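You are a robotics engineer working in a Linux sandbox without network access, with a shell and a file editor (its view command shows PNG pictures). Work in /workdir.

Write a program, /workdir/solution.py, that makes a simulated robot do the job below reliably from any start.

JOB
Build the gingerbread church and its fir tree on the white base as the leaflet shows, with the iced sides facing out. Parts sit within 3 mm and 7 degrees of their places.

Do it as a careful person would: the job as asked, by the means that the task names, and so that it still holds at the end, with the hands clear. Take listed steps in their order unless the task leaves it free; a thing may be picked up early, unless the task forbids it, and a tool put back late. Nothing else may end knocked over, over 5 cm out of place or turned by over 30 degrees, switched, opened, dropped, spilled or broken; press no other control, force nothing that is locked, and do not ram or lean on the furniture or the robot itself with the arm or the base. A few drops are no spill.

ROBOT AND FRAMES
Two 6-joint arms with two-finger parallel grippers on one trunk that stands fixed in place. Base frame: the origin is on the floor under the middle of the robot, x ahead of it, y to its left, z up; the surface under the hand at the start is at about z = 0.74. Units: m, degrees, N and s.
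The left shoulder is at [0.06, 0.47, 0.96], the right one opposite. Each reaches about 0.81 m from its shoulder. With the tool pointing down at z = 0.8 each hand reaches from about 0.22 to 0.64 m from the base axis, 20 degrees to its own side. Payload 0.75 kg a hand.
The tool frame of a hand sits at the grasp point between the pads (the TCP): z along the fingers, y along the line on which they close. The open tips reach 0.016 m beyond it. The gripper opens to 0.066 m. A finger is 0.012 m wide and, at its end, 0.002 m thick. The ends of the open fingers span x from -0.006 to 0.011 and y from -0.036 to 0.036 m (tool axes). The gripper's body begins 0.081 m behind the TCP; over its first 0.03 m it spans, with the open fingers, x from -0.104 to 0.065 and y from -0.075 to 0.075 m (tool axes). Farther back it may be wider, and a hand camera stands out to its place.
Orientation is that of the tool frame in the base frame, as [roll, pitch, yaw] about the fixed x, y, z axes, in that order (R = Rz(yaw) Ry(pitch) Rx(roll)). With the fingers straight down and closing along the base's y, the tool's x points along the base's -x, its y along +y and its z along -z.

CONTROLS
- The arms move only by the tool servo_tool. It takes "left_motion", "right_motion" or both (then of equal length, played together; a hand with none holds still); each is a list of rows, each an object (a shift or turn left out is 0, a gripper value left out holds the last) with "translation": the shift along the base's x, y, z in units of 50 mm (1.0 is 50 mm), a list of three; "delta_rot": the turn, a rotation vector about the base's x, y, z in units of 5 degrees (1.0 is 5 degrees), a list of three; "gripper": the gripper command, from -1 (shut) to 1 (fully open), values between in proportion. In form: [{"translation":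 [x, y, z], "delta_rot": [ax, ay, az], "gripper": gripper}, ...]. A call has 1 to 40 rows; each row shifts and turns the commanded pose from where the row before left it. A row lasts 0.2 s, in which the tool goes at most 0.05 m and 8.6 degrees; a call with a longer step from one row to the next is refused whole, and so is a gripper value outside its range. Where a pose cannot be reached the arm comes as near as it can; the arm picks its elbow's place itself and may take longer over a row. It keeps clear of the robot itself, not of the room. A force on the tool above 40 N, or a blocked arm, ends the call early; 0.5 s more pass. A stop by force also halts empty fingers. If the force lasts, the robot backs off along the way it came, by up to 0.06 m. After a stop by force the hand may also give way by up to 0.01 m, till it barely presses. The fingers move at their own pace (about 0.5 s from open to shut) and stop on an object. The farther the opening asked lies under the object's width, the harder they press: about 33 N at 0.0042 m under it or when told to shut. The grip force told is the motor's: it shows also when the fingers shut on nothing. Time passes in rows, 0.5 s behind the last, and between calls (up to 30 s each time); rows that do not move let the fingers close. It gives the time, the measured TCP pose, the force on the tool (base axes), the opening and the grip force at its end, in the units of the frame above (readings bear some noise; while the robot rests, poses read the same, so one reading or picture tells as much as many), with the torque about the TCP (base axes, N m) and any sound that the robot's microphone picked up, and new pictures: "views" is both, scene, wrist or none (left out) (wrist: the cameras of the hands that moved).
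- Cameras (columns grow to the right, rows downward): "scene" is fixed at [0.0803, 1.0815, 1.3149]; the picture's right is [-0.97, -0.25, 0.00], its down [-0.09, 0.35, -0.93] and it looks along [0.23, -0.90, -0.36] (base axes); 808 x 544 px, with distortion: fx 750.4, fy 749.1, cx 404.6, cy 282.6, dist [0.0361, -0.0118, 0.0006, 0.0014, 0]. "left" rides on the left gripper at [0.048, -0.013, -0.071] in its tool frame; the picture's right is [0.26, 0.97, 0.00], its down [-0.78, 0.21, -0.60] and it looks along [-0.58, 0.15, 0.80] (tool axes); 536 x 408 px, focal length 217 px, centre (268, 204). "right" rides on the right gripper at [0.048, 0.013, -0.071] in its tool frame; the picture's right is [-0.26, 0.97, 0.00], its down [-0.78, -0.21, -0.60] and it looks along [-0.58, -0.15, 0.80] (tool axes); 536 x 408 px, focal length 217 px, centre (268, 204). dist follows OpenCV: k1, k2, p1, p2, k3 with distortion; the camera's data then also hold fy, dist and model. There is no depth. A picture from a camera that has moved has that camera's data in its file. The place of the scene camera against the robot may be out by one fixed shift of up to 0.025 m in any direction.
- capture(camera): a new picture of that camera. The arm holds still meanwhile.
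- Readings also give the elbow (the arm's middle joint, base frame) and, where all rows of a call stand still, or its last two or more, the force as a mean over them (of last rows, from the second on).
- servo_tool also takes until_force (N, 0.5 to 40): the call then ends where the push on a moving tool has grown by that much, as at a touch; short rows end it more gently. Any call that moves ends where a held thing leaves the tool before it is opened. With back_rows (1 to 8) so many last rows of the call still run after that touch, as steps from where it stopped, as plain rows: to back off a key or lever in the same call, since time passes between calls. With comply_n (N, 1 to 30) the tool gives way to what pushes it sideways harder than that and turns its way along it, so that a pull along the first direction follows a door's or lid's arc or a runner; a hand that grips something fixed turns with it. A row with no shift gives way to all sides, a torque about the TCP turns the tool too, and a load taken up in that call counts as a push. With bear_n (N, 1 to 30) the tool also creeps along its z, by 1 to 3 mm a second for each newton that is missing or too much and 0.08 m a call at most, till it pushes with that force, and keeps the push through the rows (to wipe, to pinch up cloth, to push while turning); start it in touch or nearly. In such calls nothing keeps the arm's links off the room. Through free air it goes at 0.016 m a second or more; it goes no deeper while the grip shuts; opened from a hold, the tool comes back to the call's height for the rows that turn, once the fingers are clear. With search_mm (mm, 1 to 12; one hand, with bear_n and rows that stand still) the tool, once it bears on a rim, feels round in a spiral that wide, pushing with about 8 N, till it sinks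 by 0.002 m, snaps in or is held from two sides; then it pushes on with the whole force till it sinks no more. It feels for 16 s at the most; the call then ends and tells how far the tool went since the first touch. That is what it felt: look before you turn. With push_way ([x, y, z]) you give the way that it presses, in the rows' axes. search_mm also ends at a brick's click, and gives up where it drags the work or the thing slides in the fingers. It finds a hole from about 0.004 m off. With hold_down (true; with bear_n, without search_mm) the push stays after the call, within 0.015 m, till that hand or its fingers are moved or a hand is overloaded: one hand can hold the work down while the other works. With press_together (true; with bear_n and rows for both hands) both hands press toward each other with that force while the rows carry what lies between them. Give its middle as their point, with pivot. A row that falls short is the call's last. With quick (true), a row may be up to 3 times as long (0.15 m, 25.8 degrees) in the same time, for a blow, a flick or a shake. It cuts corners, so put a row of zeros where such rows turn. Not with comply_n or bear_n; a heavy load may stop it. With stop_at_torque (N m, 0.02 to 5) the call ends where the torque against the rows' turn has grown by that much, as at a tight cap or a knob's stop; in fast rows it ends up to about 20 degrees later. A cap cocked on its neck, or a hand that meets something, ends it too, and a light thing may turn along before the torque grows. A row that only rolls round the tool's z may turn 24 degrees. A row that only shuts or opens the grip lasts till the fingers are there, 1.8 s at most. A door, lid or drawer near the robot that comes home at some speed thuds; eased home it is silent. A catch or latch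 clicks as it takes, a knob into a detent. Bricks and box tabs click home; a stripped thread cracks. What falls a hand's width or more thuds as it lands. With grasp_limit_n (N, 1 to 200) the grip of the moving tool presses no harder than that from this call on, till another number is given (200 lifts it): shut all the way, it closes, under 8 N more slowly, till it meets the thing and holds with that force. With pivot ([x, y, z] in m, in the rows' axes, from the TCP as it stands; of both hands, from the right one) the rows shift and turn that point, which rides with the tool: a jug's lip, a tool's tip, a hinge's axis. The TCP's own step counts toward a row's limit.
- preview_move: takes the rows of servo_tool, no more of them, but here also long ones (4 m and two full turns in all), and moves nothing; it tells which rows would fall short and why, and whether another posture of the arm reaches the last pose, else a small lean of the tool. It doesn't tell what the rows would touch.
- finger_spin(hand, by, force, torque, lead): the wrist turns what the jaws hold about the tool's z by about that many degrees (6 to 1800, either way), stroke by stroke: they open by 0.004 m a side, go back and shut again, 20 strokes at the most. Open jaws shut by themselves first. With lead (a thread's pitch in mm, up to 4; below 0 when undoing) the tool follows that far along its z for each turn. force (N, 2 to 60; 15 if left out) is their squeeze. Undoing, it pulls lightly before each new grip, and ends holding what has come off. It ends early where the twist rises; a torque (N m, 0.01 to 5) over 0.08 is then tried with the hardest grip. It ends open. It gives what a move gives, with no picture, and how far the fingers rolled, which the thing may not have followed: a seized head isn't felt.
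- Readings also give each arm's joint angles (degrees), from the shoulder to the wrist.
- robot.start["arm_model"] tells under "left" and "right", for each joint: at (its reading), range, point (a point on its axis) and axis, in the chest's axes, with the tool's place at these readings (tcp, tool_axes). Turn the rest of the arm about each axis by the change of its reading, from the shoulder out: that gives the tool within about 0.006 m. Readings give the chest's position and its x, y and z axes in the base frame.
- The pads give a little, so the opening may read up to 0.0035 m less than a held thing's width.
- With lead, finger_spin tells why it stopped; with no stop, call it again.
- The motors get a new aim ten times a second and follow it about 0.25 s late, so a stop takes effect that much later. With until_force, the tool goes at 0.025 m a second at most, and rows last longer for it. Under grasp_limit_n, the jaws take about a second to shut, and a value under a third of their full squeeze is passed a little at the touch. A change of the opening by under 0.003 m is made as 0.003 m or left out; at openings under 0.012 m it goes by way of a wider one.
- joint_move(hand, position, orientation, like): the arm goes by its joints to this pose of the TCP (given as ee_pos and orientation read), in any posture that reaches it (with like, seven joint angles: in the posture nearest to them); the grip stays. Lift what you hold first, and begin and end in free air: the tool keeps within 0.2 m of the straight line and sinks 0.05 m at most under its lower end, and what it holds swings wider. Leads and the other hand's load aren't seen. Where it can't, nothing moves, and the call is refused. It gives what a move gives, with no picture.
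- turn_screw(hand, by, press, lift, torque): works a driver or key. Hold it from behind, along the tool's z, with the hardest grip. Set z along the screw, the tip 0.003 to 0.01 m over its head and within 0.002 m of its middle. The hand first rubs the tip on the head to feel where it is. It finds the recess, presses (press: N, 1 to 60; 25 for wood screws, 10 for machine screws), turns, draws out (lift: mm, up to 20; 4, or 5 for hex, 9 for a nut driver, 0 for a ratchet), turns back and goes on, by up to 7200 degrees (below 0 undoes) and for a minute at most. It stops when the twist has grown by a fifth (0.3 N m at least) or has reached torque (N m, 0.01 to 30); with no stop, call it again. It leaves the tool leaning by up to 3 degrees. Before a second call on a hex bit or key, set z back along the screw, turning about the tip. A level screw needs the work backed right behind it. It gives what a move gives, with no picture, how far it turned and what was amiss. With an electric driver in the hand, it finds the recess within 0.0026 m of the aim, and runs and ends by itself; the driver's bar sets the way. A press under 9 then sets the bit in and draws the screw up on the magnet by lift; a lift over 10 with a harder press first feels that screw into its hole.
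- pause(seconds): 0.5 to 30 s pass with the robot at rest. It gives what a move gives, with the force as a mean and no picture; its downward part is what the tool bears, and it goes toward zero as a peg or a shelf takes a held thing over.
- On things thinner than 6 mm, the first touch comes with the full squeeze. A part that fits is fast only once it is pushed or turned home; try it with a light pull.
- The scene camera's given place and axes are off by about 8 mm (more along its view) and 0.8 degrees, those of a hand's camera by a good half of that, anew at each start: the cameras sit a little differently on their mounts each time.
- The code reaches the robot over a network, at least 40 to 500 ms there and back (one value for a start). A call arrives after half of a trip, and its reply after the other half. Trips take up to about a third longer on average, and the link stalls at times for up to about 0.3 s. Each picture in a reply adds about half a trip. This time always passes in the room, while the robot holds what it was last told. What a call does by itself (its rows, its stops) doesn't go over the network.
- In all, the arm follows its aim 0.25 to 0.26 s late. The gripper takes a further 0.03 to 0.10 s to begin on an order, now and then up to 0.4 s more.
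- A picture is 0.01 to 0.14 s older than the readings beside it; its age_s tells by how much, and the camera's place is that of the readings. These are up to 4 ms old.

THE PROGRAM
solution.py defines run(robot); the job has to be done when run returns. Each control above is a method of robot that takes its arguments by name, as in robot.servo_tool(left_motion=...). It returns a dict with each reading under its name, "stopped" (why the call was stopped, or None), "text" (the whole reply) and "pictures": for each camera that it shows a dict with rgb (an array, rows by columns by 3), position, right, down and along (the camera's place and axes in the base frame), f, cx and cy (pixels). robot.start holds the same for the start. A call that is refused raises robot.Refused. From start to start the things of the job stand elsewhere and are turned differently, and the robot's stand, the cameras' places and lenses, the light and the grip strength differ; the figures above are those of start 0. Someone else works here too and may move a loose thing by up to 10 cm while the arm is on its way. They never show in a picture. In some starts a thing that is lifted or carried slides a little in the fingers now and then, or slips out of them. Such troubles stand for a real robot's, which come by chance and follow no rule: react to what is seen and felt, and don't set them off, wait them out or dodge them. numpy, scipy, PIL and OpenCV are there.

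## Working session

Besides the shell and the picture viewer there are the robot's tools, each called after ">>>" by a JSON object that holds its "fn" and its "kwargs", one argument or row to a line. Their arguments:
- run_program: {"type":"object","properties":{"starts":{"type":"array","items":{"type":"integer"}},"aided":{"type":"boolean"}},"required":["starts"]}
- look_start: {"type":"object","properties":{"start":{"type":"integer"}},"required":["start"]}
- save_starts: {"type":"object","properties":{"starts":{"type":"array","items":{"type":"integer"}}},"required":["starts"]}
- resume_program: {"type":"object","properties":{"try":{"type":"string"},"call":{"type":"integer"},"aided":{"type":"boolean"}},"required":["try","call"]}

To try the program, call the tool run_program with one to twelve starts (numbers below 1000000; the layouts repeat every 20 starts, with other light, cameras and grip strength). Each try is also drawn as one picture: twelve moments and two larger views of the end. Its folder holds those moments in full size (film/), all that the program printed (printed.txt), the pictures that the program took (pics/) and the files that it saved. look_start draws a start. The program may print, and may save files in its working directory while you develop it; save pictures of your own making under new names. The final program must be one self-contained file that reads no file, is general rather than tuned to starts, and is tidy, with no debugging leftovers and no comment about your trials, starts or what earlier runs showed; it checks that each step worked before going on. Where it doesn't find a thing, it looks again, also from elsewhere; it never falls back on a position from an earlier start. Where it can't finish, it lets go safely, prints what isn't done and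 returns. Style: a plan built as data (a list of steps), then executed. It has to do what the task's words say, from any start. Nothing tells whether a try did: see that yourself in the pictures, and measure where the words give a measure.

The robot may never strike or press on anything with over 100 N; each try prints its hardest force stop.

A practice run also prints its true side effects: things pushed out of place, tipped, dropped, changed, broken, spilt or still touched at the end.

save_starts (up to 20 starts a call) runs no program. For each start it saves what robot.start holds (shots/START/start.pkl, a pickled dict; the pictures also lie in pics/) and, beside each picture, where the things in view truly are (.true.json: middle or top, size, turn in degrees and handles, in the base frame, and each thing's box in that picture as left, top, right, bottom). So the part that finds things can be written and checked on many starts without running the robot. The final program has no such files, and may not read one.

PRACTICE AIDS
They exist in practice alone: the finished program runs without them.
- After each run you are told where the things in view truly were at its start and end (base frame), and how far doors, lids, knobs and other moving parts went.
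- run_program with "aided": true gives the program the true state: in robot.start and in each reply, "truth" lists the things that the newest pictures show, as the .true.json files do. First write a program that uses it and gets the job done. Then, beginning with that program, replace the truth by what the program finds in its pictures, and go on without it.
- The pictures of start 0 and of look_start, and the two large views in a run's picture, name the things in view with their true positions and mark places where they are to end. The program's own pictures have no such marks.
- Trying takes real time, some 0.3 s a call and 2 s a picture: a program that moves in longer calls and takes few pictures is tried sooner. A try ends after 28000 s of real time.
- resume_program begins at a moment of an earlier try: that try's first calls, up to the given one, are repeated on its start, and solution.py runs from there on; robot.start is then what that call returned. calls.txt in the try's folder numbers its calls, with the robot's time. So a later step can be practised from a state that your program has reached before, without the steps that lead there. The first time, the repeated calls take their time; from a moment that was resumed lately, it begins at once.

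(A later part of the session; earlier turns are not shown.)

View /tmp/m.png

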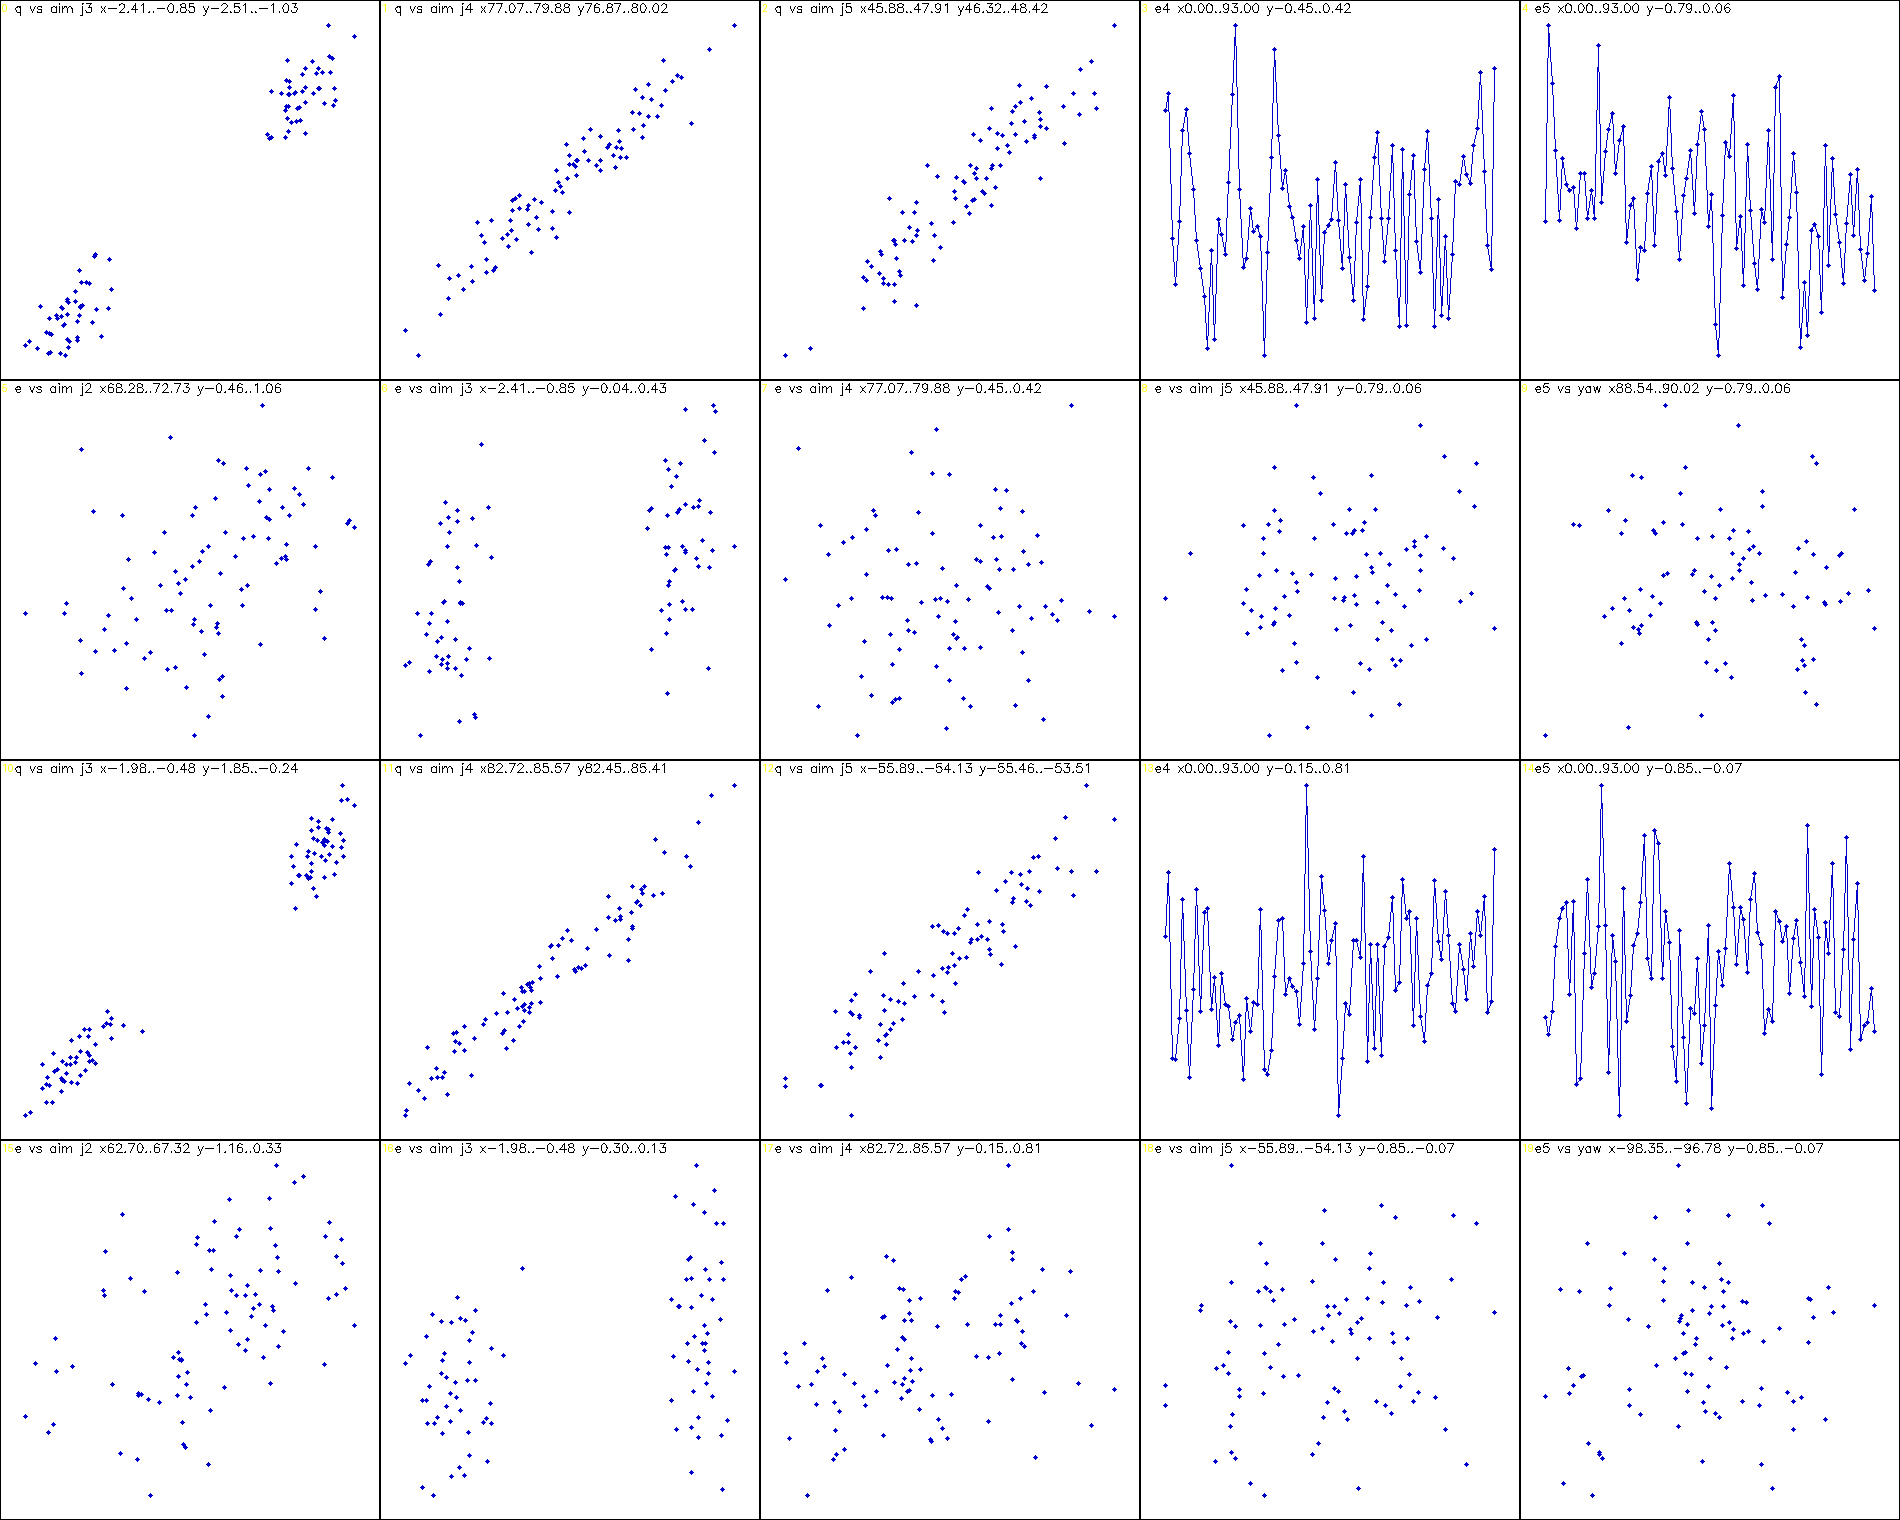

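```bash
cd /workdir && ls -la . src dev runs && wc -l src/* dev/*.py && cat src/a_geom.py src/c_render.py
```

```text
.:
total 40
drwxr-xr-x  8 agent agent 4096 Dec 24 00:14 .
drwxr-xr-x 22 root  root  4096 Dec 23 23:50 ..
drwxr-xr-x  3 agent agent 4096 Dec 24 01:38 dev
drwxr-xr-x  2 agent agent 4096 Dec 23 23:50 pics
drwxr-xr-x 17 agent agent 4096 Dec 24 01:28 runs
drwxr-xr-x 22 agent agent 4096 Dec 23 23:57 shots
-rw-r--r--  1 agent agent 4392 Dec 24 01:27 solution.py
drwxr-xr-x  3 agent agent 4096 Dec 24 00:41 src
drwxr-xr-x  3 agent agent 4096 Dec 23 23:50 start0

dev:
total 74824
drwxr-xr-x 3 agent agent     4096 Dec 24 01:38 .
drwxr-xr-x 8 agent agent     4096 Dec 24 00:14 ..
-rw-r--r-- 1 agent agent     3729 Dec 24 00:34 P.json
-rw-r--r-- 1 agent agent 23638947 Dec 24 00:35 V.pkl
-rw-r--r-- 1 agent agent 52657416 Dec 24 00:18 W.pkl
drwxr-xr-x 2 agent agent     4096 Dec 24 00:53 __pycache__
-rw-r--r-- 1 agent agent     1491 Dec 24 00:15 armfit.py
-rw-r--r-- 1 agent agent     2660 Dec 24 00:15 ba.py
-rw-r--r-- 1 agent agent     3548 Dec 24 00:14 boot.py
-rw-r--r-- 1 agent agent     1874 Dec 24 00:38 common.py
-rw-r--r-- 1 agent agent     1559 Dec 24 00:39 fake.py
-rw-r--r-- 1 agent agent     2305 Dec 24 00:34 fing.pkl
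-rw-r--r-- 1 agent agent      673 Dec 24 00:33 fing.py
-rw-r--r-- 1 agent agent     3656 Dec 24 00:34 fing2.py
-rw-r--r-- 1 agent agent     1091 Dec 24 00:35 fing3.pkl
-rw-r--r-- 1 agent agent     4024 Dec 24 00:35 fing3.py
-rw-r--r-- 1 agent agent     1525 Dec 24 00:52 harness.py
-rw-r--r-- 1 agent agent     4153 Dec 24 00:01 kin.py
-rw-r--r-- 1 agent agent      846 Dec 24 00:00 mont.py
-rw-r--r-- 1 agent agent      635 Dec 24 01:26 plot.py
-rw-r--r-- 1 agent agent     8071 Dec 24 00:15 pmodel.py
-rw-r--r-- 1 agent agent      754 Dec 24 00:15 r1.py
-rw-r--r-- 1 agent agent      829 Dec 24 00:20 r2.py
-rw-r--r-- 1 agent agent    68006 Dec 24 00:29 ramp11.pkl
-rw-r--r-- 1 agent agent    68006 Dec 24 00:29 ramp4.pkl
-rw-r--r-- 1 agent agent     1481 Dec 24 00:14 rect.py
-rw-r--r-- 1 agent agent      386 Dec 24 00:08 show.py
-rw-r--r-- 1 agent agent     2431 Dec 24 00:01 survey.py
-rw-r--r-- 1 agent agent     1210 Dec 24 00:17 t1.py
-rw-r--r-- 1 agent agent     1007 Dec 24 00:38 t10.py
-rw-r--r-- 1 agent agent      217 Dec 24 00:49 t11.py
-rw-r--r-- 1 agent agent      241 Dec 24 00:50 t12.py
-rw-r--r-- 1 agent agent      611 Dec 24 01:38 t13.py
-rw-r--r-- 1 agent agent      954 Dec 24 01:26 t14.py
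-rw-r--r-- 1 agent agent      466 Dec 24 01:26 t15.py
-rw-r--r-- 1 agent agent      582 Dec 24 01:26 t16.py
-rw-r--r-- 1 agent agent      782 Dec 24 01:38 t17.py
-rw-r--r-- 1 agent agent      775 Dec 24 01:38 t18.py
-rw-r--r-- 1 agent agent     1046 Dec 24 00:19 t2.py
-rw-r--r-- 1 agent agent      767 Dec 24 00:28 t3.py
-rw-r--r-- 1 agent agent      612 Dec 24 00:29 t4.py
-rw-r--r-- 1 agent agent      993 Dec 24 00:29 t5.py
-rw-r--r-- 1 agent agent      688 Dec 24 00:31 t6.py
-rw-r--r-- 1 agent agent      465 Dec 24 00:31 t7.py
-rw-r--r-- 1 agent agent      250 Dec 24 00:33 t8.py
-rw-r--r-- 1 agent agent      695 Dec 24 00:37 t9.py

runs:
total 68
drwxr-xr-x 17 agent agent 4096 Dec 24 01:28 .
drwxr-xr-x  8 agent agent 4096 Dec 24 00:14 ..
drwxr-xr-x  3 agent agent 4096 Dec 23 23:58 002_start3
drwxr-xr-x  4 agent agent 4096 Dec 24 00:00 003_start0
drwxr-xr-x  4 agent agent 4096 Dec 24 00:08 004_start4
drwxr-xr-x  4 agent agent 4096 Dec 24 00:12 005_start1
drwxr-xr-x  4 agent agent 4096 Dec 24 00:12 005_start4
drwxr-xr-x  4 agent agent 4096 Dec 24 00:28 006_start11
drwxr-xr-x  4 agent agent 4096 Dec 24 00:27 006_start4
drwxr-xr-x  4 agent agent 4096 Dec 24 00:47 007_start0
drwxr-xr-x  4 agent agent 4096 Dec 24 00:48 007_start16
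drwxr-xr-x  4 agent agent 4096 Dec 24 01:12 008_start0
drwxr-xr-x  4 agent agent 4096 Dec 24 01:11 008_start16
drwxr-xr-x  4 agent agent 4096 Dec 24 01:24 009_start16
drwxr-xr-x  4 agent agent 4096 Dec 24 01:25 009_start8
drwxr-xr-x  4 agent agent 4096 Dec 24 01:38 010_start16
drwxr-xr-x  4 agent agent 4096 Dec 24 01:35 010_start8

src:
total 80
drwxr-xr-x 3 agent agent 4096 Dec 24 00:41 .
drwxr-xr-x 8 agent agent 4096 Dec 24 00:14 ..
drwxr-xr-x 2 agent agent 4096 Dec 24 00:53 __pycache__
-rw-r--r-- 1 agent agent 2500 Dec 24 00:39 a_geom.py
-rw-r--r-- 1 agent agent 5539 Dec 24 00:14 c_render.py
-rw-r--r-- 1 agent agent 5261 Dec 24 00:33 d_match.py
-rw-r--r-- 1 agent agent 8694 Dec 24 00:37 e_shapes.py
-rw-r--r-- 1 agent agent 6104 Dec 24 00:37 f_kin.py
-rw-r--r-- 1 agent agent 8778 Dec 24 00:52 g_world.py
-rw-r--r-- 1 agent agent 4683 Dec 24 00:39 h_arm.py
-rw-r--r-- 1 agent agent 7918 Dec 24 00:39 i_plan.py
      0 src/__pycache__
     93 src/a_geom.py
    120 src/c_render.py
     93 src/d_match.py
    191 src/e_shapes.py
    113 src/f_kin.py
    197 src/g_world.py
     98 src/h_arm.py
    161 src/i_plan.py
     27 dev/armfit.py
     40 dev/ba.py
     57 dev/boot.py
     26 dev/common.py
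     22 dev/fake.py
     15 dev/fing.py
     56 dev/fing2.py
     62 dev/fing3.py
     23 dev/harness.py
     78 dev/kin.py
     16 dev/mont.py
      9 dev/plot.py
     99 dev/pmodel.py
     12 dev/r1.py
     13 dev/r2.py
     23 dev/rect.py
      8 dev/show.py
     51 dev/survey.py
     20 dev/t1.py
     12 dev/t10.py
      6 dev/t11.py
      6 dev/t12.py
     13 dev/t13.py
     16 dev/t14.py
     10 dev/t15.py
     12 dev/t16.py
     15 dev/t17.py
     17 dev/t18.py
     15 dev/t2.py
     15 dev/t3.py
      9 dev/t4.py
     19 dev/t5.py
     13 dev/t6.py
     10 dev/t7.py
      4 dev/t8.py
     13 dev/t9.py
   1928 totalwc: src/__pycache__: Is a directory
```

```bash
cd /workdir && cat src/d_match.py src/e_shapes.py
```

```text
from c_render import *  # DEV

# ---------------------------------------------------------------- fitting the model to a picture

CONTRASTS = np.array([[0.3, 0.55, 0.15], [1.3, -1.1, -0.2], [-0.3, -0.5, 0.8]], np.float32)
STEP = 0.5  # pixels between the samples of a profile across an edge
HALF = 6  # samples on either side of the edge
GLARE = 0.6  # pixels by which a bright patch spreads over a black one


def hue(rgb):
    """Colour without brightness."""
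    log = np.log(np.maximum(rgb, 0) + 12.0)
    return np.stack([log[..., 0] - log[..., 1], log[..., 2] - log[..., 1]], -1)


def edge_points(rgb, usable, most):
    """Pixels on the edges of a drawing, with the direction across each."""
    contrast = rgb @ CONTRASTS.T
    gx, gy = (cv2.Scharr(contrast, -1, *d, scale=1 / 32) for d in ((1, 0), (0, 1)))
    xx, yy, xy = (np.einsum("ijk,ijk->ij", a, b) for a, b in ((gx, gx), (gy, gy), (gx, gy)))
    power = xx + yy
    v, u = np.nonzero((power > 50) & usable)
    xx, yy, xy = (cv2.GaussianBlur(m, (5, 5), 1.0)[v, u] for m in (xx, yy, xy))
    angle = 0.5 * np.arctan2(2 * xy, xx - yy)
    across = np.c_[np.cos(angle), np.sin(angle)]
    du, dv = np.rint(across).astype(int).T
    keep = (power[v, u] >= power[v + dv, u + du]) & (power[v, u] > power[v - dv, u - du])
    keep = np.nonzero(keep & (np.hypot(xx - yy, 2 * xy) > 0.6 * (xx + yy)))[0]
    keep = np.random.default_rng(0).permutation(keep)[:most]
    return np.c_[u, v][keep], across[keep]


def profiles(image, pixels, across, half):
    at = pixels[:, None] + (np.arange(-half, half + 1) * STEP)[:, None] * across[:, None]
    return cv2.remap(image, at.astype(np.float32), None, cv2.INTER_CUBIC, borderMode=cv2.BORDER_REPLICATE)


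def slide(drawn, seen, reach):
    """Where along each seen profile the drawn one fits best (pixels), and how well (up to 1)."""
    window = np.exp(-0.5 * ((np.arange(2 * HALF) - HALF + 0.5) / 3.6) ** 2).astype(np.float32)
    want, have = (np.diff(p @ CONTRASTS.T, axis=1) for p in (drawn, seen))
    weighted = want * window[:, None]
    own = (weighted * want).sum((1, 2))[:, None]
    count = 2 * reach + 1
    power = (have * have).sum(2)
    cross = np.stack([np.einsum("ijk,ijk->i", weighted, have[:, k:k + 2 * HALF]) for k in range(count)], 1)
    other = np.stack([power[:, k:k + 2 * HALF] @ window for k in range(count)], 1)
    likeness = cross / np.sqrt(own * (other + 0.04 * own) + 1e-6)
    want_hue, have_hue = hue(drawn), hue(seen)
    wrong = sum(np.linalg.norm(have_hue[:, k:k + count] - want_hue[:, k, None], axis=2) for k in (2, 2 * HALF - 2))
    score = likeness - 0.6 * np.maximum(wrong - 0.3, 0)
    best = np.argmax(score - 0.12 * np.linspace(-1, 1, count) ** 2, 1)
    rows, inner = np.arange(len(best)), np.clip(best, 1, count - 2)
    before, here, after = (likeness[rows, inner + k] for k in (-1, 0, 1))
    fine = np.clip(0.5 * (after - before) / np.maximum(2 * here - before - after, 1e-3), -1, 1)
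    return (inner + fine - reach) * STEP, np.where(best == inner, score[rows, best], 0)


class Matches:
    """Edge points of the model (in their body's frame) and the line in the picture where each lies."""

    def __init__(self, rgb, hidden, lens, camera, bodies, reach, scale=1.0, fineness=2, most=4000):
        small = lens.scaled(scale)
        size = (small.width, small.height)
        rgb = cv2.resize(rgb.astype(np.float32), size, interpolation=cv2.INTER_AREA)
        hidden = cv2.resize(hidden.astype(np.float32), size, interpolation=cv2.INTER_AREA) > 0
        drawing = Drawing(small, camera, bodies, fineness)
        drawn = cv2.GaussianBlur(drawing.rgb, (5, 5), 0.65)
        if scale < 1:
            rgb = cv2.GaussianBlur(rgb, (5, 5), 0.55)
        known = ((drawing.owner >= 0) & ~hidden).astype(np.uint8)
        usable = cv2.erode(known, np.ones((5, 5), np.uint8), borderValue=0) > 0
        pixels, across = edge_points(drawn, usable, most)
        if len(pixels) < 20:
            pixels, across, usable = np.full((1, 2), 3), np.array([[1.0, 0.0]]), np.ones_like(usable)
        ratio = (rgb[usable][::7] + 2) / (drawn[usable][::7] + 2)
        rgb = rgb / (np.median(ratio / ratio[:, 1:2], 0) * np.median(ratio[:, 1]))
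        steps = int(reach / STEP)
        wanted = profiles(drawn, pixels, across, HALF)
        offset, self.score = slide(wanted, profiles(rgb, pixels, across, HALF + steps), steps)
        before, after = wanted[:, HALF - 3].sum(1), wanted[:, HALF + 3].sum(1)
        offset += GLARE * scale * (after - before) / (after + before + 1)
        beside = np.rint(pixels[:, None] + np.array([0, -1, 1, -1.8, 1.8])[:, None] * across[:, None]).astype(int)
        near = drawing.nearness[beside[..., 1], beside[..., 0]]
        u, v = beside[np.arange(len(beside)), np.argmax(near * [1, 0.997, 0.997, 0.985, 0.985], 1)].T
        self.body = np.maximum(drawing.owner[v, u], 0)
        world = apply(camera, small.rays(pixels) / np.maximum(drawing.nearness[v, u], 1e-4)[:, None])
        back = np.array([inv(place) for _, place in bodies])[self.body]
        self.points = np.einsum("nij,nj->ni", back[:, :3, :3], world) + back[:, :3, 3]
        self.seen = (pixels + offset[:, None] * across + 0.5) / scale - 0.5
        self.across = across
        self.miss = offset / scale
from d_match import *  # DEV

# ---------------------------------------------------------------- the shapes of the kit
# A standing part's frame is at the middle of its lower edge: x along it, z up, the icing towards -y.

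BROWN, WHITE, TEAL, WOOD = (150, 85, 45), (215, 213, 205), (75, 125, 125), (180, 155, 112)
RED, GREEN, YELLOW, BLUE = (175, 30, 35), (40, 115, 50), (190, 150, 20), (40, 85, 160)
CHOCOLATE, SHADOW = (58, 42, 38), (130, 128, 122)
THICK, SLOT, TAB = 7.7, 8.7, 12.0  # a plate's thickness, a slot's width, a tab's height
BASE_TOP = 18.0
FLOOR = BASE_TOP - TAB


def rectangle(width, height, x=0.0, y=0.0):
    return np.array([[-1, -1], [1, -1], [1, 1], [-1, 1]]) * [width / 2, height / 2] + [x, y]


def circle(radius, x=0.0, y=0.0):
    angles = np.arange(16) * np.pi / 8
    return np.c_[np.cos(angles), np.sin(angles)] * radius + [x, y]


def mirrored(*half):
    half = np.array(half, float)
    return np.vstack([half, (half[half[:, 0] > 0] * [-1, 1])[::-1]])


def arch(half, sill, spring, tip, x=0.0):
    return mirrored((half, sill), (half, spring), (0.74 * half, 0.44 * spring + 0.56 * tip), (0, tip)) + [x, 0]


def tabbed(tab, *rest):
    return mirrored((tab / 2, 0), (tab / 2, TAB), (rest[0][0], TAB), *rest)


def inset(loop, by):
    runs = np.roll(loop, -1, 0) - loop
    inward = runs[:, ::-1] * [-1, 1] / np.linalg.norm(runs, axis=1)[:, None]
    before = np.roll(inward, 1, 0)
    return loop + by * (inward + before) / np.maximum(1 + (inward * before).sum(1), 0.4)[:, None]


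def lifted(loop, z):
    return np.c_[loop, np.full(len(loop), z)]


def band(lower, upper, colour):
    corners = zip(lower, np.roll(lower, -1, 0), np.roll(upper, -1, 0), upper)
    return [Face([quad], colour) for quad in corners]


def slab(outline, bottom, top, colour, side=None, pockets=(), floor=0.0, inside=None):
    faces = [Face([lifted(outline, top)] + [lifted(p[::-1], top) for p in pockets], colour),
             Face([lifted(outline[::-1], bottom)], colour)]
    faces += band(lifted(outline, bottom), lifted(outline, top), side or colour)
    for pocket in pockets:
        faces += band(lifted(pocket[::-1], floor), lifted(pocket[::-1], top), inside)
        faces.append(Face([lifted(pocket, floor)], inside))
    return faces


def lathed(profile, colour):
    rings = [lifted(circle(radius), z) for radius, z in profile]
    ends = [Face([rings[-1]], colour), Face([rings[0][::-1]], colour)]
    return [face for lower, upper in zip(rings, rings[1:]) for face in band(lower, upper, colour)] + ends


def piping(loop, z):
    """A line of white icing along a loop."""
    crest = lifted(loop, z + 1.3)
    return band(lifted(inset(loop, -0.6), z), crest, WHITE) + band(crest, lifted(inset(loop, 0.6), z), WHITE)


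def moved(faces, frame):
    return [Face([apply(frame, loop) for loop in f.loops], f.colour, frame[:3, :3] @ f.normal) for f in faces]


def plate(outline, border=None, windows=(), coat=None, both_sides=False):
    half = THICK / 2
    lines = ([] if border is None else [border]) + [loop for loop, _ in windows]
    patches = list(windows) + ([(inset(outline, 0.9), coat)] if coat else [])
    icing = [face for loop in lines for face in piping(loop, half)]
    icing += [Face([lifted(loop, half + 0.3)], colour) for loop, colour in patches]
    if both_sides:
        icing += moved(icing, pose(rotation=ry(np.pi)))
    return moved(slab(outline, -half, half, BROWN) + icing, pose(rotation=rx(np.pi / 2)))


def wall(width, height, tab, *windows):
    border = mirrored((width / 2 - 2.9, 15.5), (width / 2 - 2.9, height - 2.5))
    return plate(tabbed(tab, (width / 2, height)), border, windows)


def lattice(half_x, half_y, z):
    """The roof's crossing lines of icing."""
    faces = []
    for middle, slope in product(np.arange(-84, 85, 28), (-1, 1)):
        xs = np.clip([middle - half_y, middle + half_y], -half_x, half_x)
        (a, b), side = np.c_[xs, slope * (xs - middle)], np.array([-slope, 1]) * 0.6
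        faces.append(Face([lifted([a - side, b - side, b + side, a + side], z)], WHITE))
    return faces


def upright(*bands):
    """Boxes (middle, half size) around a plate, from (half width, bottom, top)."""
    return [((0, 0, (low + high) / 2), (half, 4.5, (high - low) / 2)) for half, low, high in bands]


class Shape:
    """How a thing looks, the boxes that enclose it and the stand that it comes on."""

    def __init__(self, name, faces, boxes, stand=None, raised=0.0):
        self.name, self.mesh, self.boxes = name, Mesh(faces), np.array(boxes, float)
        self.stand, self.raised = stand, raised


def holder(tab, height=TAB):
    faces = slab(rectangle(tab + 13.8, 28), 0, height, WOOD, (125, 115, 80),
                 [rectangle(tab + 1.2, SLOT)], 0.1, (80, 62, 40))
    return Shape("holder", faces, [((0, 0, height / 2), (tab / 2 + 7, 14, height / 2))])


NAVE, TOWER, TREE = 58.0, -50.0, (-112.0, -45.0)  # where they stand on the base
BASE_SLOTS = [rectangle(SLOT, 31.1, *TREE)] + [slot for k in (-1, 1) for slot in (
    rectangle(SLOT, 57.1, NAVE + 61 * k), rectangle(81.1, SLOT, NAVE, 41 * k),
    rectangle(SLOT, 25.1, TOWER + 23 * k), rectangle(37.1, SLOT, TOWER, 26 * k))]

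MAT = Shape("mat", [Face([lifted(rectangle(1400, 2000), 0)], TEAL)], [((0, 0, -50), (700, 1000, 50))])
BASE = Shape(
    "base",
    slab(rectangle(300, 170), 0, BASE_TOP, WHITE, (150, 160, 155), BASE_SLOTS, FLOOR, SHADOW)
    + [Face([lifted(circle(6.1, TOWER, -43 - 15 * k), BASE_TOP + 0.5)], colour)
       for k, colour in enumerate((RED, GREEN, RED))],
    [((0, 0, 9), (150, 85, 9))])
GABLE = Shape(
    "gable wall",
    plate(tabbed(56, (44.9, 50.8), (59.2, 58), (65.8, 67.4), (60.2, 70), (54.8, 64.8), (0, 104)),
          mirrored((42.1, 15.5), (42.1, 70.9), (0, 100.4)),
          [(circle(12, 0, 76.6), RED)] + [(arch(8, 24.5, 41, 54.5, x), GREEN) for x in (-18, 18)]),
    upright((28, 0, 12), (45, 12, 78), (66, 52, 70), (30, 78, 90), (13, 90, 102)), holder(56))
LONG_WALL = Shape(
    "long wall",
    wall(112, 70, 80, *[(arch(9, 25.4, 43.1, 58.4, x), colour) for x, colour in ((-33, RED), (0, YELLOW), (33, BLUE))]),
    upright((40, 0, 12), (56, 12, 70)), holder(80))
NARROW_WALL = Shape(
    "narrow tower wall",
    wall(42, 127, 24, (arch(8.1, 90.5, 104.4, 117.6), YELLOW), (arch(4.9, 37.5, 57, 65.4), BLUE)),
    upright((12, 0, 12), (21, 12, 127)), holder(24))
WIDE_WALL = Shape(
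    "wide tower wall",
    wall(54, 127, 36, (arch(8.1, 90.5, 104.4, 117.6), YELLOW), (circle(6.5, 0, 75.7), RED),
         (arch(13, 17.5, 38.5, 60.5), CHOCOLATE)),
    upright((18, 0, 12), (27, 12, 127)), holder(36))
ROOF = Shape(
    "roof",
    slab(rectangle(146, 66), 0, 8, BROWN) + piping(rectangle(138.2, 58.2), 8) + lattice(69, 29, 9)
    + lathed([(10.4, 8), (9.8, 18), (8, 23), (3.8, 25)], RED),
    [((0, 0, 4), (73, 33, 4)), ((0, 0, 16), (8, 8, 9))])
STICK = Shape(
    "peppermint stick",
    moved(lathed([(5, -65), (5, 65)], WHITE), pose(rotation=ry(np.pi / 2))),
    [((0, 0, 0), (65, 4.5, 4.5))],
    Shape("cradle", [face for x in (-45, 45) for face in slab(rectangle(10, 30, x), 0, 12.7, WOOD, (125, 115, 80))],
          [((x, 0, 6.5), (5, 15, 6.5)) for x in (-45, 45)]), raised=13.0)
LID = Shape(
    "tower lid",
    slab(rectangle(58, 64), 7, 15, BROWN, None, [rectangle(SLOT, 21.1)], 7, (80, 42, 22))
    + piping(rectangle(55, 61), 15) + slab(rectangle(36, 42), 0, 7, BROWN),
    [((0, 0, 11), (29, 32, 4)), ((0, 0, 3.5), (18, 21, 3.5))])
TREE_FOOT = Shape(
    "fir tree foot",
    plate(mirrored((15, 0), (15, 12), (29, 12), (15.5, 33.5), (23.6, 33.5), (12.4, 55), (4.7, 55), (4.7, 34.5)),
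          coat=GREEN, both_sides=True),
    upright((15, 0, 12), (29, 12, 22), (23, 22, 42), (17, 42, 55)), holder(30))
TREE_TOP = Shape(
    "fir tree top",
    plate(mirrored((4.7, 23.5), (4.7, 0), (29, 0), (15.5, 21.5), (23.6, 21.5), (12.2, 43.5), (17.6, 43.5), (0, 74)),
          coat=GREEN, both_sides=True),
    upright((29, 0, 10), (23, 10, 30), (17, 30, 54), (9, 54, 74)), holder(58))
SPIRE_FOOT = Shape(
    "spire foot",
    plate(mirrored((10, 0), (10, 7.5), (25, 7.5), (12.3, 57.5), (4.6, 57.5), (4.6, 32.6)),
          mirrored((22.4, 10), (10.9, 56), (6.3, 56), (6.3, 31.2)), both_sides=True),
    upright((10, 0, 7.5), (25, 7.5, 30), (19, 30, 57.5)), holder(20, 7.5))
SPIRE_TOP = Shape(
    "spire top",
    plate(mirrored((4.5, 26.6), (4.5, 0), (25, 0), (3.9, 81.2), (3.9, 92.3), (11.8, 92.3), (11.8, 100),
                   (3.9, 100), (3.9, 109)),
          mirrored((6.4, 27.6), (6.4, 2), (22.5, 2), (2, 82), (2, 94.3), (9.9, 94.3), (9.9, 98.4),
                   (2, 98.4), (2, 107.1)), both_sides=True),
    upright((25, 0, 25), (19, 25, 55), (12, 55, 109)), holder(50))
```

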